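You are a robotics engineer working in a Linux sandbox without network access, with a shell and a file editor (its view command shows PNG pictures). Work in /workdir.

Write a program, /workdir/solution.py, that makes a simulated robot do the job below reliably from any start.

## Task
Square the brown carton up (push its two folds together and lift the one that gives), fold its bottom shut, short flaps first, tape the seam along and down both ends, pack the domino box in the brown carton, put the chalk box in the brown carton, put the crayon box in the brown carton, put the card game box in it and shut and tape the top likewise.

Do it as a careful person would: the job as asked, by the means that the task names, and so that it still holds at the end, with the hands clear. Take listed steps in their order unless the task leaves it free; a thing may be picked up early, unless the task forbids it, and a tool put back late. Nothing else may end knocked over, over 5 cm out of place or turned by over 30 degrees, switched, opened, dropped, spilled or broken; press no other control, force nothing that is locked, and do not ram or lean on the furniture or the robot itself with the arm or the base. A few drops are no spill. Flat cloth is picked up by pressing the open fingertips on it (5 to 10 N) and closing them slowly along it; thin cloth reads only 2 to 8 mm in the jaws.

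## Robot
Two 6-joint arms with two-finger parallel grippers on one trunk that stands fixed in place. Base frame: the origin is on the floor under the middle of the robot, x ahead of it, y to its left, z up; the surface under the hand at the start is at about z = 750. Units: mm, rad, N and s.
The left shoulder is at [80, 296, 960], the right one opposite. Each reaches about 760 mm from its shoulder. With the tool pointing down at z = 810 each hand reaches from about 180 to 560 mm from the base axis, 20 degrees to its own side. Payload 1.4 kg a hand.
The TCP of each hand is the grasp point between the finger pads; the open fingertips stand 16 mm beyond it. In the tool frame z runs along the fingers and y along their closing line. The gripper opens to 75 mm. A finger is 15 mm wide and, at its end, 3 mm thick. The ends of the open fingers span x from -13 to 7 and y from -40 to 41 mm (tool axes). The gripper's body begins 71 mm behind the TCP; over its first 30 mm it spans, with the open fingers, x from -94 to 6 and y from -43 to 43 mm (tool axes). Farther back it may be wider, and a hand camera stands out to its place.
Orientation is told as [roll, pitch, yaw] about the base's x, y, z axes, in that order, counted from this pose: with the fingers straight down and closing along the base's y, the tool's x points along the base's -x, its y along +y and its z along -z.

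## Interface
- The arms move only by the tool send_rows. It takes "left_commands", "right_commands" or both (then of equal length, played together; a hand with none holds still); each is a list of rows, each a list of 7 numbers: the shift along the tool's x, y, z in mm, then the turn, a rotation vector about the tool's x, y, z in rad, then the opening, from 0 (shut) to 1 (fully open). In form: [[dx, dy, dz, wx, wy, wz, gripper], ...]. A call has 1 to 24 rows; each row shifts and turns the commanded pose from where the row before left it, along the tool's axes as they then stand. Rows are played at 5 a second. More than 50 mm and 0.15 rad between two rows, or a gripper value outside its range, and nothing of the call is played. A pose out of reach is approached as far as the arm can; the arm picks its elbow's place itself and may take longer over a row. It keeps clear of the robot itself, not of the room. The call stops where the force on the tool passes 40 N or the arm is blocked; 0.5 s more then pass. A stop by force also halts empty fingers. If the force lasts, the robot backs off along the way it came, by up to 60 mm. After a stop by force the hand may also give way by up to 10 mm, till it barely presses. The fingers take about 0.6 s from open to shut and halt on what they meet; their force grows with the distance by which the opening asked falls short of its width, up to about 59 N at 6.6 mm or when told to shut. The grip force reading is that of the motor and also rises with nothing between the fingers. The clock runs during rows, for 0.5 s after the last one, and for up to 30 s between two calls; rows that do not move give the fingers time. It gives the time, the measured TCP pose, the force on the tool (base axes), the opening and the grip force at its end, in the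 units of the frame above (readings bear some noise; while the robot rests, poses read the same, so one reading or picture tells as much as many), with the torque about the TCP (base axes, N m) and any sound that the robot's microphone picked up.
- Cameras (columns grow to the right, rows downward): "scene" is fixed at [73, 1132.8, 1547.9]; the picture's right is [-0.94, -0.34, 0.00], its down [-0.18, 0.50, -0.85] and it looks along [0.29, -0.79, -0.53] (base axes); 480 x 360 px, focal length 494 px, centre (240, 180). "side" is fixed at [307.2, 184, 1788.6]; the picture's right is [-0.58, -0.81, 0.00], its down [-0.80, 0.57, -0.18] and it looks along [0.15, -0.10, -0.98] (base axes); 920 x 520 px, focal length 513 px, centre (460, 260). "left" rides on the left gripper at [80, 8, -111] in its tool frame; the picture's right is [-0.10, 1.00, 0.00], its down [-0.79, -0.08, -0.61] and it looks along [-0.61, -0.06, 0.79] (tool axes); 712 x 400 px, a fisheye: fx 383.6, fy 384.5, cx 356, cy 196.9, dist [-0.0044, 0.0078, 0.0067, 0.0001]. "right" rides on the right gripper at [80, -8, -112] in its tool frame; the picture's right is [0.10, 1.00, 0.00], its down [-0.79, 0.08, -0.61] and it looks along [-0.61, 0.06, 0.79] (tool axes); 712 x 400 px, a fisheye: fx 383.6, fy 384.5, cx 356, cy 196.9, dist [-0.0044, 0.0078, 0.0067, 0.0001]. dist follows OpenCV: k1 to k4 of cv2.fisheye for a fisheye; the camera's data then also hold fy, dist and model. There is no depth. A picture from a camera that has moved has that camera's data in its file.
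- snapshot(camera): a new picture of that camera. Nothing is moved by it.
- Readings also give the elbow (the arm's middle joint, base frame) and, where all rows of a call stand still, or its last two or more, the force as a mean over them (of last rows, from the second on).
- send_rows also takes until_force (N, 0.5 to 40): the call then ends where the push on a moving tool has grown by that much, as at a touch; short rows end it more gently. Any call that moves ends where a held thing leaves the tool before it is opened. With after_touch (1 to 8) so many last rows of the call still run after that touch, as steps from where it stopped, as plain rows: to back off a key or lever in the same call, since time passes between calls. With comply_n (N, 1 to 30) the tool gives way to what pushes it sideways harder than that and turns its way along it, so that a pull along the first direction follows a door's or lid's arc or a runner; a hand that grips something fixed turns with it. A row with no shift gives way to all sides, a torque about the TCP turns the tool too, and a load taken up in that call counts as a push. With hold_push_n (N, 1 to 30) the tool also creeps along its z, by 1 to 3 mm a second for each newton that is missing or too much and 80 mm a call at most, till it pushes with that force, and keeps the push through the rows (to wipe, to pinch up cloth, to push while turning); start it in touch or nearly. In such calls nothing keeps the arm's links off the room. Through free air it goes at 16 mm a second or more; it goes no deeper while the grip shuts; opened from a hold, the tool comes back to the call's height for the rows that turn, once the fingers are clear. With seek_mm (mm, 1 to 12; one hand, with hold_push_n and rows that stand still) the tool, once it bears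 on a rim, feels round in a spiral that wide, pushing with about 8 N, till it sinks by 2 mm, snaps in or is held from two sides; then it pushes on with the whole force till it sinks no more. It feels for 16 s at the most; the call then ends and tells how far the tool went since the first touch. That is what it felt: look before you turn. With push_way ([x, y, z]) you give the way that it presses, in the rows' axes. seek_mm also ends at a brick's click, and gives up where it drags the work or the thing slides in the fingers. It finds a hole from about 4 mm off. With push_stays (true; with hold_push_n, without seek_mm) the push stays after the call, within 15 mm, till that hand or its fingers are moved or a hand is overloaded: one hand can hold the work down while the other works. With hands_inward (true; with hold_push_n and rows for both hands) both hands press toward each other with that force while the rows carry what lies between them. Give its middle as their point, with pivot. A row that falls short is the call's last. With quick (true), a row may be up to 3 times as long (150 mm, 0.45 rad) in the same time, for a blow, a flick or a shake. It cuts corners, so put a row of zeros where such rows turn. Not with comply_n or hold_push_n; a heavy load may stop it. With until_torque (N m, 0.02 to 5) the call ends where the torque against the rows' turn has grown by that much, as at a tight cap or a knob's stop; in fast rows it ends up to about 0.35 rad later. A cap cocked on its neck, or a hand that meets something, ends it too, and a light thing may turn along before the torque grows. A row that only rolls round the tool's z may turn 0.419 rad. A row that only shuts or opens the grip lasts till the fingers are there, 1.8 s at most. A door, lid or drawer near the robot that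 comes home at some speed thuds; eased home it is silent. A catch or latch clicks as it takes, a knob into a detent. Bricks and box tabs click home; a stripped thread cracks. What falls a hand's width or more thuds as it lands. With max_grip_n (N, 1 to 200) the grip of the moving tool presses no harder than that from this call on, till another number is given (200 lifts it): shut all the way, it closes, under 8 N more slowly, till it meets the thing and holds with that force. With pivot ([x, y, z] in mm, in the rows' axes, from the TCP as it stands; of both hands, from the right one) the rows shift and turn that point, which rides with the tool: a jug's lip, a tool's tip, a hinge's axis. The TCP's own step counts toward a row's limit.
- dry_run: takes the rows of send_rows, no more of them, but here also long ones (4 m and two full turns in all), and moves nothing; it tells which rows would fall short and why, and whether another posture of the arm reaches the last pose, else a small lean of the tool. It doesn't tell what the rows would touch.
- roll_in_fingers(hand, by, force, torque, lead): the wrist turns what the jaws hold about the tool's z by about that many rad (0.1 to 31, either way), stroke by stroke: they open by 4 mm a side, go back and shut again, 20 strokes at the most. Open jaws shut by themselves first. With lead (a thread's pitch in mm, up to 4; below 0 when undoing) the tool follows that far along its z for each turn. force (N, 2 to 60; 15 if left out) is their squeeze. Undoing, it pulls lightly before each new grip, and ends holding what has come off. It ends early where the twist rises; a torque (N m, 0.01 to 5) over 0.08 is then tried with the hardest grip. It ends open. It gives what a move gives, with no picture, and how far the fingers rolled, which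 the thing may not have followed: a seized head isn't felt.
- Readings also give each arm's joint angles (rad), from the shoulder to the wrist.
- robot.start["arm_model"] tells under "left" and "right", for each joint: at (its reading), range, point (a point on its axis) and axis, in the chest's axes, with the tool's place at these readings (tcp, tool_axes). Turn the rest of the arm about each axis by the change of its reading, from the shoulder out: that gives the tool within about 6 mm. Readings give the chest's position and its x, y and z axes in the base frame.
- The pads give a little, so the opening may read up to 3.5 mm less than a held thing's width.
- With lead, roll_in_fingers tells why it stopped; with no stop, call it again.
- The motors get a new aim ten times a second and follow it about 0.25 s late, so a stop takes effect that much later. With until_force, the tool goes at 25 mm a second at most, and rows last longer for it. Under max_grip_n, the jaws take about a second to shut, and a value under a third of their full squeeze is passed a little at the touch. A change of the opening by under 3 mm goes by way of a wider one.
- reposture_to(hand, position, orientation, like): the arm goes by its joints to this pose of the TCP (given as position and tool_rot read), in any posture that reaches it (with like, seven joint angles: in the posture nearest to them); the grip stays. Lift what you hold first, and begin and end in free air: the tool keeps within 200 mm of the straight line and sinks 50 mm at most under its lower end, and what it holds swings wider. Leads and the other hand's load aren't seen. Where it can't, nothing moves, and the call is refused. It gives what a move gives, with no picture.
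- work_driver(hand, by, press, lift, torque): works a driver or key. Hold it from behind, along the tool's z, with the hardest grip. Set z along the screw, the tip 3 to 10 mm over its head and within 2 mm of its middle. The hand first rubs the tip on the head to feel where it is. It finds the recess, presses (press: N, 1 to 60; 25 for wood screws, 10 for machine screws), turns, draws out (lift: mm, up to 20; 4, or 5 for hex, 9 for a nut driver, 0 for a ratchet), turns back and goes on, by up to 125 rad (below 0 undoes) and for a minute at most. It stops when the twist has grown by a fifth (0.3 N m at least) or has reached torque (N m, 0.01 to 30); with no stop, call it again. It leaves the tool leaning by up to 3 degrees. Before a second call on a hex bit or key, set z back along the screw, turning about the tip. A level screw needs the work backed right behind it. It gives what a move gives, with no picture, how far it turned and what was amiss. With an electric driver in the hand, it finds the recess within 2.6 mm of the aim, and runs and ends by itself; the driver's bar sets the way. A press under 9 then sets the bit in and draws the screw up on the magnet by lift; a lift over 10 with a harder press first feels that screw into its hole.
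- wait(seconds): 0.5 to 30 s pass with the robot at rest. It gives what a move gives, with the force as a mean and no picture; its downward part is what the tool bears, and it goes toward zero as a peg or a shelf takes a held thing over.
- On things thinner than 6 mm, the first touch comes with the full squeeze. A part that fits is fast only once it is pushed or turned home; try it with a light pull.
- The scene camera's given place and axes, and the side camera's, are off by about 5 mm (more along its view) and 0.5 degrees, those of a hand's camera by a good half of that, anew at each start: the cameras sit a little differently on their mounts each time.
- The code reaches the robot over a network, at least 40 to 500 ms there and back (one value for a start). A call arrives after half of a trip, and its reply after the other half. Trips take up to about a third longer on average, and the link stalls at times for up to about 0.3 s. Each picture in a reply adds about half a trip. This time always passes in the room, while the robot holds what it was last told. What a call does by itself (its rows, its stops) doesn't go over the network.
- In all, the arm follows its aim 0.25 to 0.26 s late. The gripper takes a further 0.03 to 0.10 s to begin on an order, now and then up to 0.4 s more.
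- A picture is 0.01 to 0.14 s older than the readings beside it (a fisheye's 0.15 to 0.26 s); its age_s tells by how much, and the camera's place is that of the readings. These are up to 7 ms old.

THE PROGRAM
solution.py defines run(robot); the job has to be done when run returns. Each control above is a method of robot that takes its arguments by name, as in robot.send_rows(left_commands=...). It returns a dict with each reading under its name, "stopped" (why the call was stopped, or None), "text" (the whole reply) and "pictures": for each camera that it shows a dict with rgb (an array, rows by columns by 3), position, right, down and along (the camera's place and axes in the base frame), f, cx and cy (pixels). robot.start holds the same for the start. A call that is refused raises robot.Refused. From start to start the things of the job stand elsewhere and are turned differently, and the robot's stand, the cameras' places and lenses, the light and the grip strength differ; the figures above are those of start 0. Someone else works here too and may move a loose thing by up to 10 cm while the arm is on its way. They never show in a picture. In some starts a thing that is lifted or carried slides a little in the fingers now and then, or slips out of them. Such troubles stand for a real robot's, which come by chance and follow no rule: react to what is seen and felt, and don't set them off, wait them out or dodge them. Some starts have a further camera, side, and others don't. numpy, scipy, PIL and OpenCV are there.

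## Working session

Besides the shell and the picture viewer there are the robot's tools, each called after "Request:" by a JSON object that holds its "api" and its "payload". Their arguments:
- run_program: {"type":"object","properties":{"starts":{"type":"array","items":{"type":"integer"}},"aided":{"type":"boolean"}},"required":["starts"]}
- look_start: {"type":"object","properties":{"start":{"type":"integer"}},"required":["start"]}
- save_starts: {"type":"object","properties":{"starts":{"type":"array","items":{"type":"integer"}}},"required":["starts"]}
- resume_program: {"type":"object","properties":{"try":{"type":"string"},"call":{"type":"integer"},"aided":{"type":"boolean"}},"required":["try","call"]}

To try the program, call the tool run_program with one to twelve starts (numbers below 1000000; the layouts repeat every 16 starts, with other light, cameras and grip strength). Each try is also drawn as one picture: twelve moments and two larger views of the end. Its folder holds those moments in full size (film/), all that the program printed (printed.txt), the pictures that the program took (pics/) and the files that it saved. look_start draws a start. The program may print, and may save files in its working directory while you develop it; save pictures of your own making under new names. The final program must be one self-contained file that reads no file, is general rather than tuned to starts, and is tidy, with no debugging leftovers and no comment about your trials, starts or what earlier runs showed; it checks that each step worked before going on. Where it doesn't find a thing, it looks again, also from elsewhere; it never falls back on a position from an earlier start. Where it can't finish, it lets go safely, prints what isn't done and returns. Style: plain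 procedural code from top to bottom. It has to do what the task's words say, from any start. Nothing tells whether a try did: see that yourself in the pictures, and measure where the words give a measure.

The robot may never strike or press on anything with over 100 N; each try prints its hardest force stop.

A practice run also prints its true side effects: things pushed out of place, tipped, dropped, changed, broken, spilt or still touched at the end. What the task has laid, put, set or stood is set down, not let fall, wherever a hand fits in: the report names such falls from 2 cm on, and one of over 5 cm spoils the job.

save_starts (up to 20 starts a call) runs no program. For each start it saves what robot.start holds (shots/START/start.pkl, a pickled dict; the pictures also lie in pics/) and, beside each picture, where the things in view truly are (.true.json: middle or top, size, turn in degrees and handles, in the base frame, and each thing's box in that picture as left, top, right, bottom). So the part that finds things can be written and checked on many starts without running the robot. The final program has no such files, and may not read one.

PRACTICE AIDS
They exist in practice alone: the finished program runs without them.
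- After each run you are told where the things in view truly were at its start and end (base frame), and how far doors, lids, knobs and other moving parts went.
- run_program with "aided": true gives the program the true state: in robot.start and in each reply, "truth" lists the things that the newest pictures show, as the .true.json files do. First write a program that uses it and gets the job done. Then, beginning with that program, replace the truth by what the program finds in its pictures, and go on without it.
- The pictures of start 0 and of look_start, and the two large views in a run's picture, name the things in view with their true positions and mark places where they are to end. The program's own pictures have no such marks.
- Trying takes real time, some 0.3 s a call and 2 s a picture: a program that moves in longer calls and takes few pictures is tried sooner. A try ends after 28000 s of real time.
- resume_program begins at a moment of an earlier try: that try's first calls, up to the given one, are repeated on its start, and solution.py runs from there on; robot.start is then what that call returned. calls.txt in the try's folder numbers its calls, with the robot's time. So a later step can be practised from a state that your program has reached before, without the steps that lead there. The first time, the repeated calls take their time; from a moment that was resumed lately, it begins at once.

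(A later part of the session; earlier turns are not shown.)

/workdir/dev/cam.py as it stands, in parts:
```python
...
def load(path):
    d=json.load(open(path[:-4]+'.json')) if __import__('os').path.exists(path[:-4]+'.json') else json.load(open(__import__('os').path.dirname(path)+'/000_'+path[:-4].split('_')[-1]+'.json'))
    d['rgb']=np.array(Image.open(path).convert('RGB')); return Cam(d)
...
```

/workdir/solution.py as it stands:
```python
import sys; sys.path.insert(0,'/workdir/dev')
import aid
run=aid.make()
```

```bash
cd /workdir/runs; head -24 037_start14/trace.txt | cut -c1-170; echo; head -24 037_start9/trace.txt | cut -c1-170
```

```text
1 t2  l[-1 -0 -1 w75] r[1 0 -4 w75] | C 390 -41 766 top 1.00 -0.00 0.00 az 90 th 2 b 0 ? 0 0 t ? ? ? 0 
6 t4 open_tube:213<square_up:278 l[-0 1 1 w0] r[1 1 2 w0] | C 390 -41 766 top 1.00 0.00 0.00 az 90 th 2 b 0 ? 0 0 t 0 ? 0 0 
9 t6 open_tube:222<square_up:278 l[2 1 0 w0] r[2 0 1 w0] | C 390 -40 765 top 1.00 -0.00 0.00 az 90 th 2 b 0 -0 0 0 t 0 ? 0 0 
10 t7 open_tube:224<square_up:278 l[1 1 6 w0] r[2 -0 3 w0] | C 390 -40 765 top 1.00 -0.00 0.00 az 90 th 2 b 0 -0 0 0 t 0 ? 0 0 
11 t9 open_tube:226<square_up:278 l[1 -0 -0 w0] r[-0 4 -0 w0] | C 390 -39 766 top 1.00 -0.00 0.00 az 90 th 2 b 0 -0 0 0 t 0 ? 0 0 
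12 t12 open_tube:232<square_up:278 l[-5 -4 2 w0] r[5 10 3 w0] | C 391 -38 767 top 1.00 0.02 0.00 az 91 th 4 b 0 -0 0 0 t 0 ? 0 0 
13 t13 open_tube:243<square_up:278 l[-5 -4 2 w0] r[6 10 2 w0] | C 392 -38 770 top 1.00 0.03 0.00 az 92 th 6 b 0 -0 0 0 t 0 ? 0 0 
14 t14 open_tube:243<square_up:278 l[-5 -4 2 w0] r[6 10 1 w0] | C 391 -37 776 top 1.00 0.03 0.00 az 92 th 11 b 0 -0 0 0 t 0 ? 0 0 
15 t16 open_tube:243<square_up:278 l[-3 -2 0 w0] r[6 5 -1 w0] | C 391 -33 789 top 1.00 0.02 0.00 az 91 th 22 b 0 -0 0 0 t 0 ? 0 0 
16 t19 open_tube:243<square_up:278 l[-1 24 -0 w0] r[-2 -5 1 w0] | C 389 9 832 top 1.00 -0.00 0.00 az 90 th 78 b 0 -0 0 0 t 0 ? 0 0 
17 t23 open_tube:245<square_up:278 l[4 14 -0 w0] r[2 -0 2 w0] | C 391 -50 793 top 1.00 -0.01 0.00 az 90 th 26 b 0 -0 0 ? t 0 ? 0 ? 
18 t24 open_tube:248<square_up:278 r[-2 0 -3 w0] | C 391 -50 793 top 1.00 -0.01 -0.00 az 90 th 26 b 0 -0 0 0 t 0 ? 0 ? 
19 t25 set_creases:262<square_up:279 r[-1 1 1 w40] | C 391 -50 794 top 1.00 -0.01 0.00 az 90 th 26 b 0 -0 0 0 t 0 ? 0 0 
20 t27 set_creases:263<square_up:279 r[1 0 3 w40] | C 391 -51 794 top 1.00 -0.01 0.00 az 90 th 26 b 0 -0 0 0 t 0 ? 0 0 
21 t30 set_creases:264<square_up:279 l[0 -2 0 w0] r[-9 0 -15 w40] | C 390 -67 792 top 1.00 0.01 0.00 az 91 th 24 b 0 ? 0 0 t 0 ? 0 0 
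22 t32 set_creases:266<square_up:279 l[-3 -0 -3 w0] r[-9 -3 -16 w40] | C 389 -67 791 top 1.00 0.02 0.00 az 91 th 24 b 0 -0 0 0 t 0 ? ? 0 
23 t35 set_creases:267<square_up:279 r[-12 -11 -20 w40] | C 389 -67 790 top 1.00 0.02 0.00 az 91 th 23 b 0 ? 0 0 t 0 ? 0 0 
24 t44 set_creases:268<square_up:279  | C 389 -67 790 top 1.00 0.02 0.00 az 91 th 23 b 0 ? 0 0 t 0 ? 0 0 
25 t48 set_creases:269<square_up:279 r[-1 1 -3 w40] | C 389 -67 790 top 1.00 0.01 0.00 az 91 th 23 b 0 -0 0 0 t 0 ? ? 0 
26 t49 set_creases:271<square_up:279 r[-1 1 -2 w40] | C 389 -67 790 top 1.00 0.01 0.00 az 91 th 23 b 0 -0 0 0 t 0 ? 0 0 
27 t52 set_creases:274<square_up:279 l[0 1 -2 w75] r[1 1 -2 w75] | C 389 -67 790 top 1.00 0.01 0.00 az 91 th 23 b 0 -0 0 0 t 0 ? ? 0 
30 t56 tip_over:311<stand_bottom_up:331 l[1 -2 3 w70] r[2 -0 -0 w0] | C 389 -68 787 top 1.00 0.02 0.00 az 91 th 20 b 0 -0 0 0 t 0 -0 ? 0 
31 t58 carry:305<tip_over:312 l[0 -1 3 w70] r[3 0 7 w0] | C 389 -69 774 top 1.00 0.02 0.03 az 91 th 8 b -1 1 1 -0 t 0 1 ? -1 
32 t60 carry:305<tip_over:313 l[-4 -20 15 w70] r[-2 15 9 w0] | C 389 -67 774 top 1.00 0.02 -0.00 az 91 th 9 b -1 1 1 -0 t ? 1 ? -1 

1 t2  l[2 -2 1 w75] r[1 1 -1 w75] | C 390 10 765 top 1.00 -0.00 -0.00 az 90 th 2 b 0 ? 0 0 t 0 ? 0 ? 
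6 t7 open_tube:213<square_up:278 l[-2 -0 1 w0] r[-0 1 2 w0] | C 390 10 766 top 1.00 -0.00 0.01 az 90 th 2 b 0 -0 0 0 t 0 ? ? 0 
9 t11 open_tube:222<square_up:278 l[1 -1 2 w0] r[1 1 3 w0] | C 390 10 765 top 1.00 -0.00 0.00 az 90 th 2 b 0 -0 0 0 t 0 ? 0 0 
10 t12 open_tube:224<square_up:278 l[1 1 4 w0] r[2 0 4 w0] | C 390 10 765 top 1.00 -0.00 0.00 az 90 th 2 b 0 -0 0 0 t 0 ? 0 0 
11 t15 open_tube:226<square_up:278 l[2 0 -1 w0] r[1 6 0 w0] | C 390 13 766 top 1.00 0.00 0.00 az 90 th 2 b 0 -0 0 0 t 0 ? 0 0 
12 t19 open_tube:232<square_up:278 l[1 -7 0 w0] r[2 9 2 w0] | C 390 14 766 top 1.00 0.01 0.00 az 90 th 2 b 0 -0 0 0 t 0 ? 0 0 
13 t20 open_tube:243<square_up:278 l[1 -7 -0 w0] r[2 8 -2 w0] | C 390 14 767 top 1.00 0.01 0.00 az 90 th 2 b 0 -0 0 0 t 0 ? 0 0 
14 t22 open_tube:243<square_up:278 l[1 -7 -0 w0] r[1 8 -2 w0] | C 389 15 774 top 1.00 0.00 0.00 az 90 th 2 b 0 -0 0 0 t 0 ? 0 0 
15 t24 open_tube:243<square_up:278 l[1 -2 -1 w0] r[1 -2 -4 w0] | C 389 16 787 top 1.00 0.00 0.00 az 90 th 2 b 0 -0 0 0 t 0 ? 0 0 
16 t27 open_tube:243<square_up:278 l[2 31 -3 w0] r[-7 -73 -3 w0] | C 385 28 827 top 1.00 -0.02 0.00 az 89 th 2 b 0 -0 0 0 t 0 ? 0 0 
17 t31 open_tube:245<square_up:278 l[3 10 -1 w0] r[1 1 1 w0] | C 389 -8 765 top 1.00 -0.01 -0.00 az 90 th 2 b 0 -0 -0 0 t 0 ? -0 ? 
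18 t33 open_tube:248<square_up:278 r[-1 -1 -3 w0] | C 388 -8 765 top 1.00 -0.01 0.00 az 90 th 2 b 0 -0 -0 ? t 0 ? -0 ? 
19 t35 set_creases:262<square_up:279 r[-1 -0 -1 w40] | C 388 -8 765 top 1.00 -0.01 -0.00 az 89 th 2 b 0 -0 -0 0 t 0 ? -0 ? 
20 t37 set_creases:263<square_up:279 r[-1 -1 0 w40] | C 388 -8 765 top 1.00 -0.01 0.00 az 90 th 2 b 0 -0 -0 0 t 0 ? -0 0 
21 t41 set_creases:264<square_up:279 l[-2 -3 -1 w0] r[-11 -2 -18 w40] | C 388 -20 765 top 1.00 0.01 -0.00 az 91 th 2 b 0 -0 0 0 t 0 ? 0 ? 
22 t43 set_creases:266<square_up:279 l[-2 -1 -2 w0] r[-11 -5 -19 w40] | C 388 -20 765 top 1.00 0.01 0.00 az 91 th 2 b 0 -0 0 0 t ? ? 0 0 
23 t46 set_creases:267<square_up:279 r[-13 -13 -24 w40] | C 388 -20 765 top 1.00 0.01 -0.00 az 91 th 2 b 0 ? 0 0 t 0 ? 0 0 
24 t55 set_creases:268<square_up:279  | C 388 -20 765 top 1.00 0.01 -0.00 az 91 th 2 b 0 ? 0 0 t 0 ? 0 0 
25 t60 set_creases:269<square_up:279 r[0 -0 -4 w40] | C 388 -20 765 top 1.00 0.01 -0.00 az 91 th 2 b 0 -0 ? 0 t 0 ? 0 0 
26 t62 set_creases:271<square_up:279 r[-1 -2 -4 w40] | C 388 -20 765 top 1.00 0.01 0.00 az 91 th 2 b 0 -0 0 0 t 0 ? 0 0 
27 t65 set_creases:274<square_up:279 l[2 0 -1 w75] r[2 1 -1 w75] | C 388 -20 765 top 1.00 0.01 0.00 az 91 th 2 b 0 -0 0 0 t 0 ? ? 0 
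30 t71 tip_over:311<stand_bottom_up:331 l[7 1 3 w70] r[2 -1 1 w0] | C 388 -20 765 top 1.00 0.01 -0.00 az 91 th 2 b 0 ? 0 0 t 0 ? 0 0 
31 t72 carry:305<tip_over:312 l[29 -11 41 w70] r[5 -1 14 w0] | C 389 -20 765 top 1.00 0.01 -0.00 az 91 th 2 b 0 ? 0 0 t 0 ? 0 0 
32 t75 carry:305<tip_over:313 l[27 -19 45 w70] r[1 12 14 w0] | C 389 -22 765 top 1.00 0.01 0.00 az 91 th 2 b 0 ? 0 0 t 0 ? 0 0 
```

View /workdir/runs/037_start9/film.png

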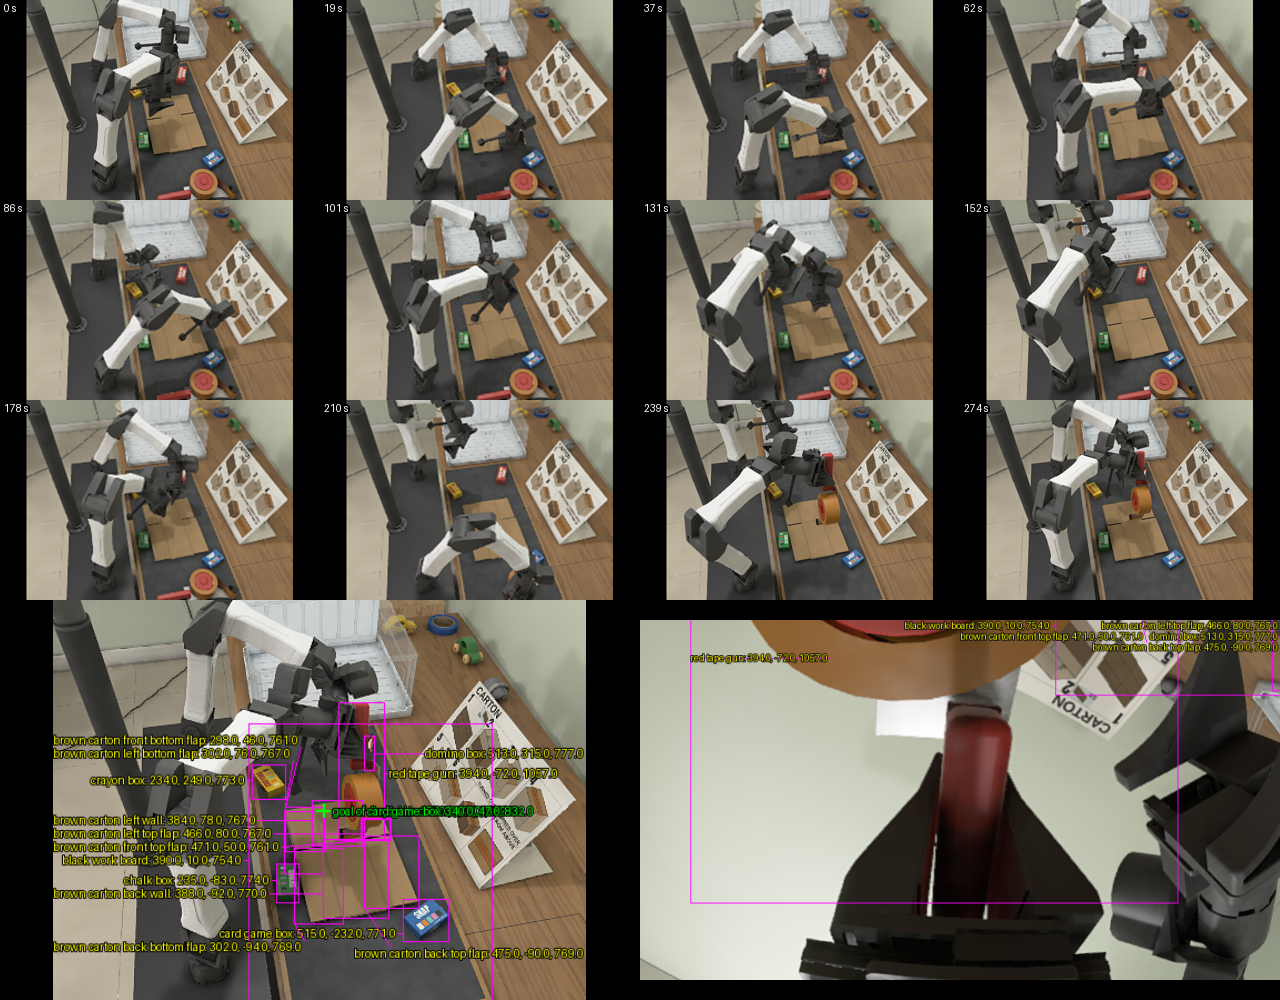

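```bash
cd /workdir/runs; ls | head -40 | tr '\n' ' '; for d in 00[3-9]* 01[0-2]*; do echo "== $d"; grep -v "^ *$" $d/printed.txt | cut -c1-190 | head -14; done 2>/dev/null | head -130
```

```text
002_start0 003_start10 004_start14 005_start14 006_start14 007_start14 008_start14 008_start3 009_start3 010_start3 011_start3 012_start14 013_start14 014_start14 015_start14 016_start14 017_start14 018_start14 019_start14 020_start14 021_start14 022_start14 023_start14 024_start14 025_start14 026_start14 027_start14 028_start14 029_start14 030_start14 031_start14 032_start14 033_start14 034_start14 036_start14 036_start9 037_start14 037_start9 == 003_start10
[1 t=1.9]  l p=[249.0, 328.1, 1001.8] d=[-1.0, -1.9, 1.8] dr=[-0.1, -0.0, 0.0] F=[0.7, 0.2, 0.1] w=75.0/0.1  
0.5984417030973637 [ 535.3113116  -371.28706771  875.31709124] [[-0.16687946 -0.96627621  0.19611614]
 [-0.98541225  0.17018433  0.        ]
 [-0.03337589 -0.19325524 -0.98058068]]
[2 t=2.8]  r p=[278.4, -442.3, 999.9] d=[0.0, 1.1, 0.2] dr=[0.0, 0.1, 0.0] F=[-1.4, 0.7, -0.2] w=75.1/0.1  
[3 t=6.1]  r p=[532.2, -371.9, 876.8] d=[-3.1, -0.6, 1.5] dr=[0.1, -0.0, -0.5] F=[1.8, -0.9, -0.8] w=75.1/0.0  
[4] snap right
0.0790368607100187 [ 553.2743161  -382.92691502  901.81634359] [[ 0.17364818 -0.98480775  0.        ]
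 [-0.98480775 -0.17364818  0.        ]
 [ 0.         -0.         -1.        ]]
[5 t=7.4]  r p=[532.9, -371.0, 900.4] d=[-2.4, 0.3, -4.9] dr=[0.0, 0.6, -0.3] F=[-0.7, 0.1, -0.7] w=75.1/0.0  
[6 t=9.5]  r p=[551.9, -379.1, 902.3] d=[-1.4, 3.8, 0.5] dr=[0.2, -0.3, -0.1] F=[-0.7, 0.0, 0.4] w=75.1/0.1  
[7] snap right
0.9383484401943822 [ 547.87057598 -336.53121795  835.43604956] [[-0.48393518 -0.81273832  0.32444284]
== 004_start14
[1 t=2.0]  l p=[384.8, 152.4, 845.8] d=[-0.6, -0.5, 2.3] dr=[0.2, -0.2, 0.3] F=[0.6, -0.4, -0.3] w=0.0/39.1 | r p=[384.9, -235.2, 841.7] d=[-0.5, -0.8, -0.8] dr=[-0.3, 0.1, 0.0] F=[-0.6, 0.4
[2 t=3.4]  l p=[386.5, 153.7, 790.3] d=[1.1, 0.8, 1.8] dr=[0.3, -0.2, 0.2] F=[0.23, 0.05, 0.63] w=0.0/38.8 | r p=[388.3, -235.1, 789.6] d=[2.9, -0.7, 2.1] dr=[-0.4, -0.7, 0.1] F=[-0.02, -0.1
[3 t=5.2]  l p=[386.6, 153.2, 773.6] d=[1.2, 0.3, 15.1] dr=[0.0, -0.1, 0.2] F=[0.0, -0.1, 1.0] w=0.0/38.9 stopped in row 6 (left hand): the force on the tool changed by as much as was asked;
[4 t=6.2] wait l p=[386.4, 152.9, 773.6] d=[-0.2, -0.3, 0.0] dr=[-0.1, -0.0, -0.0] F=[0.14, 0.17, 0.26] w=0.0/38.8 | r p=[388.4, -235.0, 789.8] d=[3.0, -0.6, 2.3] dr=[-0.4, -0.7, 0.1] F=[-0.
[5 t=8.0]  r p=[388.6, -234.4, 776.2] d=[3.2, -0.0, 18.7] dr=[-0.0, -0.4, -0.1] F=[-0.1, -0.5, -0.3] w=0.0/39.0 stopped in row 6 (right hand): the force on the tool changed by as much as was
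[6 t=9.1] wait l p=[386.4, 152.8, 773.6] d=[-0.2, -0.4, 0.0] dr=[-0.1, -0.0, -0.0] F=[-0.04, -0.13, 0.22] w=0.0/39.1 | r p=[388.6, -234.4, 776.2] d=[0.0, 0.0, 0.0] dr=[0.0, 0.0, 0.0] F=[-0.0
[7] snap scene
[8] snap right
    ['back bottom=0', 'back top=0', 'back wall=178', 'front bottom=0', 'front top=0', 'left bottom=0', 'left top=0', 'left wall=2', 'right bottom=-0', 'right wall=2'] None
[9 t=10.9]  l p=[384.0, 143.3, 774.5] d=[-2.4, 0.5, -0.1] dr=[-0.2, 0.4, -0.2] F=[-0.12, 0.21, 0.02] w=0.0/39.1 | r p=[388.9, -224.8, 775.9] d=[0.3, -0.4, -1.3] dr=[-0.0, -0.2, 0.2] F=[0.78,
    ['back bottom=0', 'back top=0', 'back wall=178', 'front bottom=0', 'front top=0', 'left bottom=0', 'left top=0', 'left wall=2', 'right bottom=-0', 'right wall=2'] None
[10 t=12.3]  l p=[384.9, 138.5, 773.5] d=[-1.5, 5.7, -1.1] dr=[0.8, 0.3, 0.2] F=[-0.95, 1.98, 1.13] w=0.0/39.1 | r p=[389.4, -219.6, 776.1] d=[0.8, -5.2, -1.1] dr=[-0.6, -0.2, -0.3] F=[0.69,
    ['back bottom=0', 'back top=0', 'back wall=178', 'front bottom=0', 'front top=0', 'left bottom=0', 'left top=0', 'left wall=2', 'right bottom=-0', 'right wall=2'] None
[11 t=13.5]  l p=[384.8, 138.4, 773.5] d=[-1.6, 7.6, -1.1] dr=[0.9, 0.3, 0.3] F=[-0.5, 3.58, 2.08] w=0.0/38.9 | r p=[389.4, -219.3, 776.0] d=[0.8, -9.9, -1.2] dr=[-1.4, -0.0, -0.5] F=[0.17, 
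== 005_start14
vertical
[1 t=1.8]  l p=(383,148,848) d=(-4,1,2) dr=(0,0,-0) F=(0.1,-0.2,-0.4) w=0.0 | r p=(386,-228,845) d=(-1,-0,-1) dr=(0,-0,-0) F=(-0.0,-0.0,0.4) w=0.0 
[2 t=3.8]  l p=(387,147,776) d=(0,0,0) dr=(0,0,0) F=(-0.0,-0.0,-0.1) w=0.0 | r p=(389,-226,775) d=(0,0,0) dr=(0,0,0) F=(-0.1,0.0,-0.0) w=0.0 ['stops so far: 1, the hardest at 40 N', 'stopped
[3 t=5.6]  l p=(388,134,777) d=(1,3,0) dr=(0,-0,-0) F=(-0.2,-0.4,-0.0) w=0.0 | r p=(388,-212,776) d=(-0,-2,0) dr=(0,-0,0) F=(-0.1,0.2,0.1) w=0.0 ['stops so far: 1, the hardest at 40 N']
     wall 2.0 ? bottom LRFB 0.0 ? 0.0 0.0 top 0.0 ? 0.0 0.0 in [345.0, 28.0, 832.0] -90.0 LW [390.0, 58.0, 767.0] BW [390.0, -112.0, 770.0]
[4 t=7.2]  l p=(388,132,777) d=(-0,-2,0) dr=(-0,0,-0) F=(0.1,-4.8,-0.0) w=0.0 | r p=(389,-210,776) d=(0,2,0) dr=(0,-0,-0) F=(-0.1,4.5,-0.1) w=0.0 ['stops so far: 1, the hardest at 40 N']
     wall 2.0 ? bottom LRFB 0.0 ? 0.0 0.0 top 0.0 ? 0.0 0.0 in [345.0, 28.0, 832.0] -90.0 LW [390.0, 59.0, 767.0] BW [390.0, -111.0, 770.0]
[5 t=8.8]  l p=(388,131,778) d=(-1,-3,0) dr=(-0,0,-0) F=(0.1,-9.5,-0.0) w=0.0 | r p=(391,-208,778) d=(3,4,2) dr=(1,-0,-1) F=(-0.2,9.1,-0.6) w=0.0 ['stops so far: 1, the hardest at 40 N']
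     wall 2.0 ? bottom LRFB 0.0 ? 0.0 0.0 top 0.0 ? 0.0 0.0 in [346.0, 29.0, 833.0] -89.0 LW [390.0, 59.0, 767.0] BW [392.0, -111.0, 770.0]
[6 t=10.4]  l p=(387,130,778) d=(-1,-4,1) dr=(-1,0,-0) F=(0.3,-14.3,-0.5) w=0.0 | r p=(392,-206,778) d=(4,6,1) dr=(1,-1,-1) F=(-0.4,13.7,-0.3) w=0.0 ['stops so far: 1, the hardest at 40 N']
     wall 2.1 ? bottom LRFB 0.0 ? 0.0 0.0 top 0.0 ? 0.0 0.0 in [346.0, 29.0, 833.0] -89.0 LW [390.0, 59.0, 767.0] BW [393.0, -111.0, 770.0]
[7 t=11.9]  l p=(386,128,778) d=(-2,-6,1) dr=(-1,1,-0) F=(0.3,-19.1,-0.5) w=0.0 | r p=(394,-204,777) d=(6,8,1) dr=(2,-1,-1) F=(-0.8,18.2,0.4) w=0.0 ['stops so far: 1, the hardest at 40 N']
     wall 2.0 ? bottom LRFB 0.0 ? 0.0 0.0 top 0.0 ? 0.0 0.0 in [346.0, 29.0, 832.0] -89.0 LW [390.0, 60.0, 767.0] BW [394.0, -110.0, 770.0]
[8 t=13.5]  l p=(386,127,779) d=(-3,-7,2) dr=(-1,0,-0) F=(0.3,-23.7,-0.3) w=0.0 | r p=(395,-202,777) d=(6,10,1) dr=(2,-2,-1) F=(-0.9,22.9,0.1) w=0.0 ['stops so far: 1, the hardest at 40 N']
== 006_start14
[2 t=4.2] touch l p=(388,146,776) d=(1,-1,6) dr=(0,-0,-0) F=(-0.1,-0.4,-2.8) w=0.0 | r p=(388,-237,774) d=(1,-0,7) dr=(-0,-0,-0) F=(-0.1,1.9,-3.3) w=0.0 
[3 t=6.0]  l p=(388,136,776) d=(1,4,1) dr=(1,-0,-0) F=(-0.2,-0.9,-0.4) w=0.0 | r p=(390,-222,775) d=(2,-4,1) dr=(-1,-0,-0) F=(-0.2,1.5,-1.1) w=0.0 
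     wall 2.0 ? bottom LRFB 0.0 ? 0.0 0.0 top 0.0 ? 0.0 0.0 in [345.0, 30.0, 832.0] -90.0 LW [390.0, 60.0, 767.0] BW [390.0, -110.0, 770.0]
[4 t=7.5]  l p=(388,131,776) d=(-0,-5,0) dr=(-1,-0,0) F=(0.1,-5.1,-0.9) w=0.0 | r p=(389,-220,776) d=(-1,3,2) dr=(0,0,-0) F=(-0.0,5.4,-0.0) w=0.0 
     wall 2.0 ? bottom LRFB 0.0 ? 0.0 0.0 top 0.0 ? 0.0 0.0 in [346.0, 28.0, 832.0] -90.0 LW [390.0, 58.0, 767.0] BW [390.0, -112.0, 770.0]
[5 t=9.3]  l p=(388,130,777) d=(-1,-6,0) dr=(-1,0,0) F=(0.2,-10.8,-0.9) w=0.0 | r p=(389,-218,776) d=(-1,4,2) dr=(1,0,-0) F=(0.0,10.9,0.1) w=0.0 
     wall 2.0 ? bottom LRFB 0.0 ? 0.0 0.0 top 0.0 ? 0.0 0.0 in [346.0, 28.0, 832.0] -90.0 LW [390.0, 58.0, 767.0] BW [390.0, -112.0, 770.0]
[6 t=11.1]  l p=(388,128,777) d=(-1,-8,1) dr=(-1,0,-0) F=(0.2,-16.5,-0.9) w=0.0 | r p=(389,-216,777) d=(-1,6,2) dr=(1,1,-0) F=(-0.1,16.6,0.1) w=0.0 
     wall 2.0 ? bottom LRFB 0.0 ? 0.0 0.0 top 0.0 ? 0.0 0.0 in [346.0, 28.0, 833.0] -90.0 LW [390.0, 58.0, 767.0] BW [391.0, -112.0, 770.0]
[7 t=12.9]  l p=(387,127,777) d=(-2,-10,1) dr=(-2,0,-0) F=(0.3,-22.3,-1.2) w=0.0 | r p=(390,-215,778) d=(-0,8,3) dr=(1,1,-0) F=(-0.3,22.1,0.5) w=0.0 
     wall 2.0 ? bottom LRFB 0.0 ? 0.0 0.0 top 0.0 ? 0.0 0.0 in [346.0, 28.0, 833.0] -89.0 LW [390.0, 59.0, 767.0] BW [392.0, -111.0, 770.0]
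[8 t=13.9]  l p=(387,127,777) d=(-2,-10,1) dr=(-2,0,-0) F=(0.3,-22.3,-1.5) w=0.0 | r p=(390,-215,778) d=(-0,8,-2) dr=(1,1,-0) F=(-0.6,21.0,2.3) w=0.0 
     wall 2.0 ? bottom LRFB 0.0 ? 0.0 0.0 top 0.0 ? 0.0 0.0 in [346.0, 28.0, 833.0] -89.0 LW [390.0, 59.0, 767.0] BW [392.0, -111.0, 770.0]
[9 t=14.9]  l p=(387,127,777) d=(-2,-10,1) dr=(-2,0,-0) F=(0.3,-22.3,-1.9) w=0.0 | r p=(390,-215,784) d=(-0,7,-1) dr=(1,1,-0) F=(-0.5,21.2,2.0) w=0.0 
== 007_start14
[3] snap ('left', 'right')
[6 t=9.3] touch l p=(392,149,772) d=(2,-0,2) dr=(0,-0,0) F=(0.1,-0.5,-1.4) w=0.1 | r p=(392,-229,775) d=(2,0,5) dr=(0,-1,0) F=(0.3,0.8,-3.1) w=0.1 
[8] snap ('left', 'right')
[9 t=11.3]  l p=(391,138,773) d=(-0,6,0) dr=(0,0,0) F=(0.0,-1.0,-1.1) w=0.1 | r p=(392,-216,777) d=(0,-4,2) dr=(-0,-1,-0) F=(0.1,1.2,-1.9) w=0.1 
[10] snap ('scene',)
[11 t=12.8]  l p=(391,136,773) d=(-0,-2,0) dr=(0,0,0) F=(0.1,-6.0,-1.0) w=0.1 | r p=(391,-214,778) d=(-0,2,0) dr=(-0,-0,0) F=(-0.1,6.0,-0.0) w=0.1 
   wall 2.0
[12 t=14.4]  l p=(390,135,774) d=(-1,-3,1) dr=(-0,-0,-0) F=(0.0,-11.7,-1.3) w=0.1 | r p=(391,-213,778) d=(-1,3,0) dr=(0,-0,0) F=(-0.1,11.5,0.2) w=0.1 
   wall 2.0
[13 t=16.0]  l p=(390,133,774) d=(-1,-5,1) dr=(-1,0,-0) F=(0.1,-17.3,-1.1) w=0.1 | r p=(390,-211,778) d=(-1,5,1) dr=(1,-0,1) F=(-0.1,17.1,0.4) w=0.1 
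   wall 2.0
[14 t=17.6]  l p=(390,132,775) d=(-1,-6,2) dr=(-1,0,-0) F=(0.1,-23.0,-1.4) w=0.1 | r p=(390,-209,778) d=(-1,7,1) dr=(1,-0,1) F=(-0.2,22.8,0.4) w=0.1 
   wall 2.0
[15 t=18.5]  l p=(390,132,774) d=(-1,-6,2) dr=(-1,0,-0) F=(0.1,-23.0,-1.7) w=0.1 | r p=(390,-209,780) d=(-1,7,-2) dr=(1,0,1) F=(-0.6,22.2,2.5) w=0.1 
== 008_start14
[1 t=3.6]  l p=(389,35,821) d=(0,0,0) dr=(0,0,0) F=(0.0,0.0,0.1) w=0.0 | r p=(245,-174,838) d=(0,0,0) dr=(0,0,0) F=(-0.2,0.0,0.3) w=0.0 ['right hand out of reach, approached as far as the ar
[2 t=5.6] touch l p=(388,37,807) d=(-0,1,2) dr=(-0,-0,-0) F=(0.1,-0.3,-0.9) w=0.0 | r p=(247,-174,822) d=(2,1,-0) dr=(-0,-0,0) F=(-1.6,0.1,2.2) w=0.0 
[3 t=8.0]  l p=(374,50,785) d=(-14,14,-22) dr=(3,3,-1) F=(-0.2,0.2,-4.1) w=0.0 
[4 t=10.1]  r p=(277,-175,822) d=(0,-1,-2) dr=(-1,-0,0) F=(-2.1,0.4,2.9) w=0.0 
     wall 2.0 ? bottom LRFB 0.0 ? 0.0 0.0 top 0.0 ? 0.0 0.0 in [345.0, 30.0, 832.0] -90.0 LW [390.0, 60.0, 767.0] BW [390.0, -110.0, 770.0]
[5 t=11.4]  r p=(287,-176,829) d=(-0,-1,-4) dr=(-1,-0,-0) F=(-3.5,0.6,5.1) w=0.0 
     wall 2.0 ? bottom LRFB 0.0 ? 0.0 0.0 top 0.0 ? 0.0 0.0 in [345.0, 30.0, 832.0] -90.0 LW [390.0, 60.0, 767.0] BW [390.0, -110.0, 770.0]
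[6 t=12.6]  r p=(291,-176,841) d=(-0,-1,-3) dr=(-1,-0,-0) F=(-3.0,0.7,4.4) w=0.0 
     wall 2.0 ? bottom LRFB 0.0 ? 0.0 0.0 top 0.0 ? 0.0 0.0 in [345.0, 30.0, 832.0] -90.0 LW [390.0, 60.0, 767.0] BW [390.0, -110.0, 770.0]
[7 t=13.9]  r p=(302,-176,861) d=(0,-2,-3) dr=(-1,-0,0) F=(-2.7,0.5,3.8) w=0.0 
     wall 2.0 ? bottom LRFB 0.0 ? 0.0 0.0 top 0.0 ? 0.0 0.0 in [345.0, 30.0, 832.0] -90.0 LW [390.0, 60.0, 767.0] BW [390.0, -110.0, 770.0]
[8 t=15.3]  r p=(320,-175,878) d=(0,-0,-0) dr=(-0,-0,0) F=(-0.5,0.3,0.3) w=0.0 
     wall 2.0 ? bottom LRFB 0.0 ? 0.0 0.0 top 0.0 ? 0.0 0.0 in [345.0, 30.0, 832.0] -90.0 LW [390.0, 60.0, 767.0] BW [390.0, -110.0, 770.0]
[9 t=16.7]  r p=(342,-176,886) d=(0,-1,-0) dr=(-0,-0,0) F=(-0.6,0.3,0.5) w=0.0 
== 008_start3
[2 t=4.8] touch l p=(434,206,774) d=(-2,-1,8) dr=(-0,0,0) F=(0.3,-1.2,-2.4) w=0.0 | r p=(439,-178,775) d=(2,0,5) dr=(-0,-0,-0) F=(0.1,0.5,-2.4) w=0.0 
   wall 2.0
   wall 2.0
   wall 2.0
   wall 2.0
   wall 2.0
[9 t=16.0]  l p=(430,185,776) d=(-5,-7,2) dr=(-1,1,0) F=(0.2,-28.6,-1.4) w=0.0 | r p=(443,-153,784) d=(1,10,-4) dr=(1,-0,1) F=(-0.5,28.2,1.9) w=0.0 
   wall 3.0
[10 t=17.3]  l p=(430,184,776) d=(-5,-7,2) dr=(-1,1,0) F=(0.3,-28.4,-2.2) w=0.0 | r p=(444,-152,801) d=(2,10,1) dr=(1,-1,0) F=(-0.5,28.4,0.2) w=0.0 
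   wall 10.1
[11] snap ('scene',)
     wall 10.1 10.1 bottom LRFB 0.0 -0.0 0.1 0.0 top 0.0 -0.0 ? 0.0 in [394.0, 79.0, 832.0] -89.0 LW [437.0, 111.0, 777.0] BW [442.0, -58.0, 789.0]
== 009_start3
[12 t=19.1]  l p=(430,186,776) d=(-5,-6,1) dr=(-1,2,1) F=(0.2,-20.5,-1.6) w=0.0 | r p=(446,-154,808) d=(4,6,-2) dr=(1,-1,0) F=(-0.6,20.7,-1.1) w=0.0 
     wall 13.3 13.3 bottom LRFB 0.0 -0.0 0.0 0.0 top 0.0 -0.0 ? 0.0 in [394.0, 78.0, 832.0] -88.0 LW [438.0, 112.0, 781.0] BW [443.0, -56.0, 797.0]
[13 t=20.5]  l p=(431,187,775) d=(-4,-5,1) dr=(-0,1,1) F=(0.1,-14.4,-1.4) w=0.0 | r p=(447,-152,820) d=(6,2,-6) dr=(1,-1,0) F=(-0.9,15.1,-0.1) w=0.0 
     wall 18.3 18.3 bottom LRFB 0.0 -0.0 0.0 0.0 top 0.0 -0.0 ? 0.0 in [394.0, 78.0, 832.0] -88.0 LW [438.0, 114.0, 787.0] BW [443.0, -53.0, 809.0]
[14 t=21.8]  l p=(431,188,775) d=(-4,-4,0) dr=(-0,1,1) F=(0.2,-9.7,-1.5) w=0.0 | r p=(446,-147,836) d=(4,-2,-7) dr=(-0,-1,0) F=(-0.8,10.8,-0.0) w=0.0 
     wall 25.5 25.5 bottom LRFB 0.0 -0.0 0.0 0.0 top 0.0 -0.0 ? 0.0 in [394.0, 78.0, 832.0] -88.0 LW [437.0, 117.0, 795.0] BW [443.0, -47.0, 825.0]
[15 t=23.2]  l p=(432,189,774) d=(-3,-3,0) dr=(-0,1,0) F=(0.2,-5.7,-1.5) w=0.0 | r p=(446,-129,867) d=(4,-6,-3) dr=(-2,-1,1) F=(-0.7,8.0,-1.5) w=0.0 
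     wall 41.0 41.0 bottom LRFB 0.0 -0.0 0.0 0.0 top 0.0 -0.0 ? 0.0 in [394.0, 78.0, 833.0] -88.0 LW [437.0, 128.0, 810.0] BW [442.0, -26.0, 856.0]
[16 t=24.7]  l p=(432,189,774) d=(-3,-3,-0) dr=(-0,1,1) F=(0.2,-3.8,-1.6) w=0.0 | r p=(445,-101,894) d=(3,-7,4) dr=(-1,-1,0) F=(-0.6,6.2,-3.5) w=0.0 
     wall 57.5 57.5 bottom LRFB 0.0 -0.0 0.0 0.0 top 0.0 -0.0 ? 0.0 in [394.0, 77.0, 833.0] -88.0 LW [437.0, 143.0, 823.0] BW [441.0, 3.0, 883.0]
[17 t=26.3]  l p=(432,189,774) d=(-3,-2,-0) dr=(-0,1,1) F=(0.2,-2.9,-1.7) w=0.0 | r p=(444,-65,912) d=(2,-5,9) dr=(-1,-1,0) F=(-0.6,4.8,-4.9) w=0.0 
     wall 75.0 75.0 bottom LRFB 0.0 -0.0 0.0 0.0 top 0.0 -0.0 ? 0.0 in [394.0, 77.0, 833.0] -88.0 LW [436.0, 162.0, 832.0] BW [440.0, 41.0, 900.0]
[18 t=28.0]  l p=(432,190,774) d=(-3,-2,-0) dr=(0,1,0) F=(0.2,-2.0,-1.9) w=0.0 | r p=(444,-24,903) d=(2,0,-3) dr=(-0,-1,0) F=(-0.6,2.3,-0.9) w=0.0 
     wall 93.4 93.4 bottom LRFB 0.0 -0.0 0.0 0.0 top 0.0 -0.0 ? 0.0 in [395.0, 76.0, 834.0] -88.0 LW [436.0, 184.0, 835.0] BW [439.0, 85.0, 906.0]
== 010_start3
[19 t=29.4] th90 l p=(432,190,774) d=(-3,-2,-0) dr=(-0,1,0) F=(0.4,-1.6,-1.8) w=0.0 | r p=(437,-22,904) d=(2,4,-1) dr=(1,-0,1) F=(-0.2,0.9,0.9) w=0.0 
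     wall 93.3 93.3 bottom LRFB 0.0 -0.0 0.6 0.0 top 0.0 -0.0 ? 0.0 in [393.0, 79.0, 837.0] -89.0 LW [435.0, 186.0, 835.0] BW [436.0, 90.0, 909.0]
[20 t=31.1] th90 l p=(433,192,774) d=(-2,-0,-0) dr=(0,1,0) F=(0.3,-0.0,-2.0) w=0.0 | r p=(433,-58,899) d=(-2,-2,-6) dr=(-1,1,-0) F=(-0.3,-0.1,1.9) w=0.0 
     wall 78.0 78.0 bottom LRFB 0.0 -0.0 0.6 0.0 top 0.0 -0.0 ? 0.0 in [390.0, 80.0, 836.0] -90.0 LW [434.0, 167.0, 834.0] BW [433.0, 53.0, 906.0]
[21 t=34.8] wait l p=(433,192,774) d=(-2,-0,-0) dr=(0,1,0) F=(0.3,-0.0,-2.0) w=0.0 | r p=(433,-58,899) d=(-2,-2,-6) dr=(-1,1,-0) F=(-0.3,-0.1,1.9) w=0.0 
     wall 77.9 77.9 bottom LRFB 0.0 -0.0 0.6 0.0 top 0.0 -0.0 ? 0.0 in [390.0, 80.0, 836.0] -90.0 LW [434.0, 167.0, 833.0] BW [433.0, 53.0, 906.0]
[22 t=36.4] th90 l p=(432,190,775) d=(-3,-2,0) dr=(-0,1,0) F=(0.4,-1.5,-1.7) w=0.0 | r p=(436,-24,907) d=(2,2,2) dr=(1,-0,0) F=(-0.1,1.6,-0.3) w=0.0 
     wall 91.4 91.4 bottom LRFB 0.0 -0.0 0.6 0.0 top 0.0 -0.0 ? 0.0 in [392.0, 80.0, 839.0] -89.0 LW [435.0, 185.0, 835.0] BW [436.0, 88.0, 911.0]
[23 t=38.3] th110 l p=(432,192,774) d=(-3,-0,0) dr=(-0,1,1) F=(0.3,-1.8,-2.0) w=0.0 | r p=(429,0,894) d=(-5,-22,-2) dr=(-4,2,-0) F=(1.1,6.1,-1.8) w=0.0 
     wall 104.9 104.9 bottom LRFB 0.0 -0.0 0.6 0.0 top 5.0 -0.0 ? ? in [389.0, 79.0, 834.0] -91.0 LW [436.0, 198.0, 833.0] BW [434.0, 113.0, 902.0]
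[24 t=40.8] th90 l p=(433,192,775) d=(-2,0,0) dr=(0,1,0) F=(0.3,-0.0,-2.0) w=0.0 | r p=(433,-58,899) d=(-2,-2,-5) dr=(-1,1,-0) F=(-0.2,0.0,1.5) w=0.0 
```

```bash
cd /workdir/runs; sed -n 9,16p 037_start9/calls.txt | cut -c1-300; python3 - <<'EOF'
import pickle
for r in('037_start9','037_start14'):
    L=pickle.load(open(f'/workdir/runs/{r}/looks.pkl','rb')); print([ (l['tag'],l['n']) for l in L])
EOF
```

```text
9 10.6 s send_rows
10 12.5 s send_rows
11 15.0 s send_rows
12 18.6 s send_rows
13 20.0 s send_rows
14 21.7 s send_rows
15 23.9 s send_rows
16 27.1 s send_rows
[('survey', 5), ('tube 0.0', 8), ('tube 85.0', 29), ('carton 880.0 0 0', 40), ('carton 880.0 90 0', 61), ('carton 880.0 90 53', 76), ('gun', 79), ('gun', 92), ('roller 880.0', 103)]
[('survey', 5), ('tube 0.0', 8), ('tube 85.0', 29), ('carton 880.0 0 0', 40), ('carton 880.0 90 0', 61), ('carton 880.0 90 53', 76), ('gun', 79), ('gun', 94), ('roller 880.0', 105)]
```

```bash
cd /workdir/runs; for d in 005_start14 006_start14 007_start14; do echo "== $d"; grep -v "^ *$" $d/printed.txt | sed -e 's/ dr=([^)]*)//g; s/ w=[0-9.]*//g; s/\[.stops so.*//; s/bottom LRFB.* in /in /' | cut -c1-130 | tail -n +14 | head -24; done; grep -v "^ *$" 008_start3/printed.txt | head -3; cat 008_start3/solution.py | head -40
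```

```text
== 005_start14
[8 t=13.5]  l p=(386,127,779) d=(-3,-7,2) F=(0.3,-23.7,-0.3) | r p=(395,-202,777) d=(6,10,1) F=(-0.9,22.9,0.1) 
     wall 2.0 ? in [346.0, 29.0, 833.0] -89.0 LW [390.0, 60.0, 767.0] BW [394.0, -110.0, 770.0]
[9 t=15.1]  l p=(385,126,779) d=(-3,-8,1) F=(0.4,-28.4,-0.1) | r p=(395,-200,777) d=(7,12,1) F=(-1.0,27.6,0.5) 
     wall 2.0 ? in [346.0, 29.0, 832.0] -88.0 LW [390.0, 60.0, 767.0] BW [395.0, -110.0, 770.0]
[10 t=16.8]  l p=(378,137,780) d=(0,0,0) F=(0.0,0.0,0.2) | r p=(393,-211,777) d=(0,0,0) F=(-0.0,0.0,-0.2) 
     wall 2.0 ? in [345.0, 27.0, 832.0] -88.0 LW [388.0, 59.0, 767.0] BW [394.0, -111.0, 770.0]
[11] snap ('scene',)
     wall 2.0 ? in [345.0, 27.0, 832.0] -88.0 LW [388.0, 59.0, 767.0] BW [394.0, -111.0, 770.0]
[12 t=17.9]  l p=(391,138,778) d=(3,-11,1) F=(0.1,3.1,-0.0) | r p=(392,-214,775) d=(3,13,-2) F=(-0.0,-3.6,1.2) 
[13 t=18.9]  l p=(393,142,824) d=(4,-7,-4) F=(-0.6,3.1,2.3) | r p=(389,-219,823) d=(0,8,-3) F=(-0.2,-3.2,2.1) 
tilt15
[14 t=20.2]  l p=(391,143,842) d=(4,-8,-3) F=(-1.0,4.8,2.7) | r p=(390,-223,842) d=(3,8,-4) F=(-0.7,-4.5,2.7) 
[15 t=22.4]  l p=(396,138,779) d=(8,-13,11) F=(-0.7,2.8,-3.7) | r p=(392,-219,775) d=(5,12,6) F=(-0.8,-3.4,-2.0) 
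[16 t=24.8]  l p=(403,115,785) d=(7,-7,4) F=(-1.0,2.6,-0.8) | r p=(392,-197,777) d=(0,6,1) F=(-0.4,-2.2,0.3) 
     wall 2.0 ? in [346.0, 44.0, 833.0] -89.0 LW [390.0, 75.0, 767.0] BW [394.0, -95.0, 770.0]
[17 t=26.7]  l p=(415,81,798) d=(13,-35,13) F=(-1.2,3.8,-0.9) | r p=(394,-170,783) d=(1,28,6) F=(-0.3,-3.1,0.6) 
     wall 2.0 ? in [360.0, 76.0, 834.0] -92.0 LW [406.0, 104.0, 768.0] BW [401.0, -66.0, 773.0]
[18 t=28.3]  l p=(416,61,805) d=(13,-54,20) F=(-1.1,3.6,-0.4) | r p=(396,-148,791) d=(4,49,14) F=(-0.4,-3.0,0.2) 
     wall 2.0 ? in [373.0, 101.0, 836.0] -94.0 LW [419.0, 126.0, 770.0] BW [407.0, -44.0, 779.0]
[19 t=29.9]  l p=(417,40,814) d=(15,-75,30) F=(-1.5,4.0,-0.0) | r p=(397,-129,800) d=(5,68,24) F=(-0.6,-2.8,-0.6) 
     wall 2.0 ? in [383.0, 124.0, 839.0] -96.0 LW [430.0, 145.0, 772.0] BW [412.0, -24.0, 785.0]
[20 t=31.5]  l p=(418,19,828) d=(15,-96,44) F=(-1.6,3.3,-1.0) | r p=(396,-111,808) d=(3,86,31) F=(-0.7,-2.7,-0.5) 
     wall 2.0 ? in [390.0, 144.0, 841.0] -98.0 LW [437.0, 162.0, 773.0] BW [413.0, -5.0, 791.0]
[21 t=33.1]  l p=(416,0,842) d=(13,-115,57) F=(-2.0,3.5,-1.6) | r p=(391,-93,818) d=(-1,104,41) F=(-0.8,-3.3,-0.1) 
== 006_start14
[9 t=14.9]  l p=(387,127,777) d=(-2,-10,1) F=(0.3,-22.3,-1.9) | r p=(390,-215,784) d=(-0,7,-1) F=(-0.5,21.2,2.0) 
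     wall 2.0 ? in [346.0, 29.0, 834.0] -89.0 LW [390.0, 59.0, 768.0] BW [391.0, -111.0, 774.0]
[10 t=16.0]  l p=(387,127,777) d=(-2,-9,1) F=(0.2,-22.3,-2.4) | r p=(389,-214,795) d=(-1,7,0) F=(-0.5,21.4,1.6) 
     wall 2.0 ? in [345.0, 32.0, 838.0] -90.0 LW [390.0, 59.0, 771.0] BW [391.0, -111.0, 782.0]
[11 t=17.2]  l p=(387,127,777) d=(-2,-9,1) F=(0.2,-22.4,-3.4) | r p=(390,-213,813) d=(-0,7,3) F=(-0.5,22.0,0.5) 
     wall 2.0 ? in [345.0, 36.0, 842.0] -89.0 LW [390.0, 59.0, 774.0] BW [391.0, -110.0, 794.0]
[12 t=18.4]  l p=(386,127,777) d=(-2,-9,1) F=(0.3,-22.3,-4.2) | r p=(390,-210,830) d=(0,8,5) F=(-0.4,22.3,-0.3) 
     wall 2.0 ? in [346.0, 40.0, 847.0] -89.0 LW [390.0, 60.0, 778.0] BW [392.0, -108.0, 806.0]
[13] snap ('scene',)
     wall 2.0 ? in [346.0, 40.0, 847.0] -89.0 LW [390.0, 60.0, 778.0] BW [392.0, -108.0, 806.0]
== 007_start14
[15 t=18.5]  l p=(390,132,774) d=(-1,-6,2) F=(0.1,-23.0,-1.7) | r p=(390,-209,780) d=(-1,7,-2) F=(-0.6,22.2,2.5) 
   wall 2.0
[16 t=19.5]  l p=(390,132,775) d=(-1,-6,2) F=(0.1,-23.1,-2.1) | r p=(389,-209,785) d=(-3,6,-2) F=(-0.6,22.2,2.6) 
   wall 2.0
[17 t=20.7]  l p=(390,132,774) d=(-1,-6,2) F=(0.1,-23.1,-2.8) | r p=(389,-209,795) d=(-3,7,-2) F=(-0.4,22.4,2.1) 
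   wall 2.0
[18 t=21.9]  l p=(390,132,774) d=(-1,-6,1) F=(0.0,-23.0,-3.4) | r p=(388,-208,812) d=(-4,7,0) F=(-0.0,22.8,0.5) 
   wall 2.0
[19] snap ('scene',)
     wall 2.0 ? in [344.0, 38.0, 842.0] -91.0 LW [389.0, 61.0, 774.0] BW [387.0, -108.0, 793.0]
[2 t=4.8] touch l p=(434,206,774) d=(-2,-1,8) dr=(-0,0,0) F=(0.3,-1.2,-2.4) w=0.0 | r p=(439,-178,775) d=(2,0,5) dr=(-0,-0,-0) F=(0.1,0.5,-2.4) w=0.0 
   wall 2.0
   wall 2.0
import sys; sys.path.insert(0,'/workdir/dev')
from lib import *
def push(b,cx,cy):
    RL,RR=frame((0,-0.8,-1),x=(-1,0,0)),frame((0,0.1,-1),x=(-1,0,0))
    b.play({'left':[(tip(RL,(cx,cy+187,830)),RL,0,Z),(tip(RL,(cx,cy+187,770)),)],'right':[(tip(RR,(cx,cy-187,830)),RR,0,Z),(tip(RR,(cx,cy-187,770)),)]},quiet=True)
    b.touch(BASE,16)
    pl=b.pose('left')[0]; pr=b.pose('right')[0]
    b.play({'left':[(pl+V(0,-17,0),)],'right':[(pr+V(0,17,3),)]},step=5,hold=2,quiet=True)
    pl=b.pose('left')[0]; pr=b.pose('right')[0]
    op=lambda:b.T()['brown carton left wall']['now']>5
    w=lambda:print('   wall',b.T()['brown carton left wall']['now'])
    for f in (6,12,18,24,30):
        b.play({'left':[(pl,None,None,(0,-f,-1))],'right':[(pr,None,None,(0,f,0))]},step=8,hold=1,quiet=True); w()
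        if op(): break
    for dz in (8,20,35,60):
        if op(): break
        a=dz/340
        b.play({'left':[(pl,None,None,(0,-f,-1-f*a))],'right':[(pr+V(0,dz*a/2,dz),None,None,(0,f,0))]},step=8,hold=1); w()
    b.snap('scene'); b.state()
def flap(b,cx,cy):
    RL=frame((0.1,-0.3,-1),x=(-1,1,0)); RR=frame((0.5,0.1,-1),x=(0,-1,0))
    b.play({'left':[(tip(RL,(cx,cy+70,830)),RL,0,Z),(tip(RL,(cx,cy+70,780)),)],'right':[(tip(RR,(cx-138,cy-130,830)),RR,0,Z),(tip(RR,(cx-138,cy-130,770)),)]},quiet=True)
    b.touch(BASE,16)
    b.go('left',b.pose('left')[0],F=(0,0,-12),step=5)
    pr=b.pose('right')[0]
    b.go('right',pr+V(30,0,1),step=5,hold=1); b.state()
    p0=b.pose('right')[0]
    for a in (10,20,40,60,80):
        t=radians(a)
        b.go('right',p0+V(10+66*(1-cos(t)),0,66*sin(t)),step=8,hold=1); b.state()
    b.snap('scene')
    b.by('right',(-40,0,20),hold=2); b.state(); b.wait(3); b.state()
    b.snap('scene')
def main(b):
    c=b.truth['brown carton inside']['top']; cx,cy=c[0]+45,c[1]-70
    if b.last['left_position'][0]<320: flap(b,cx,cy)
    else: push(b,cx,cy)
run=wrap_run(main)
```

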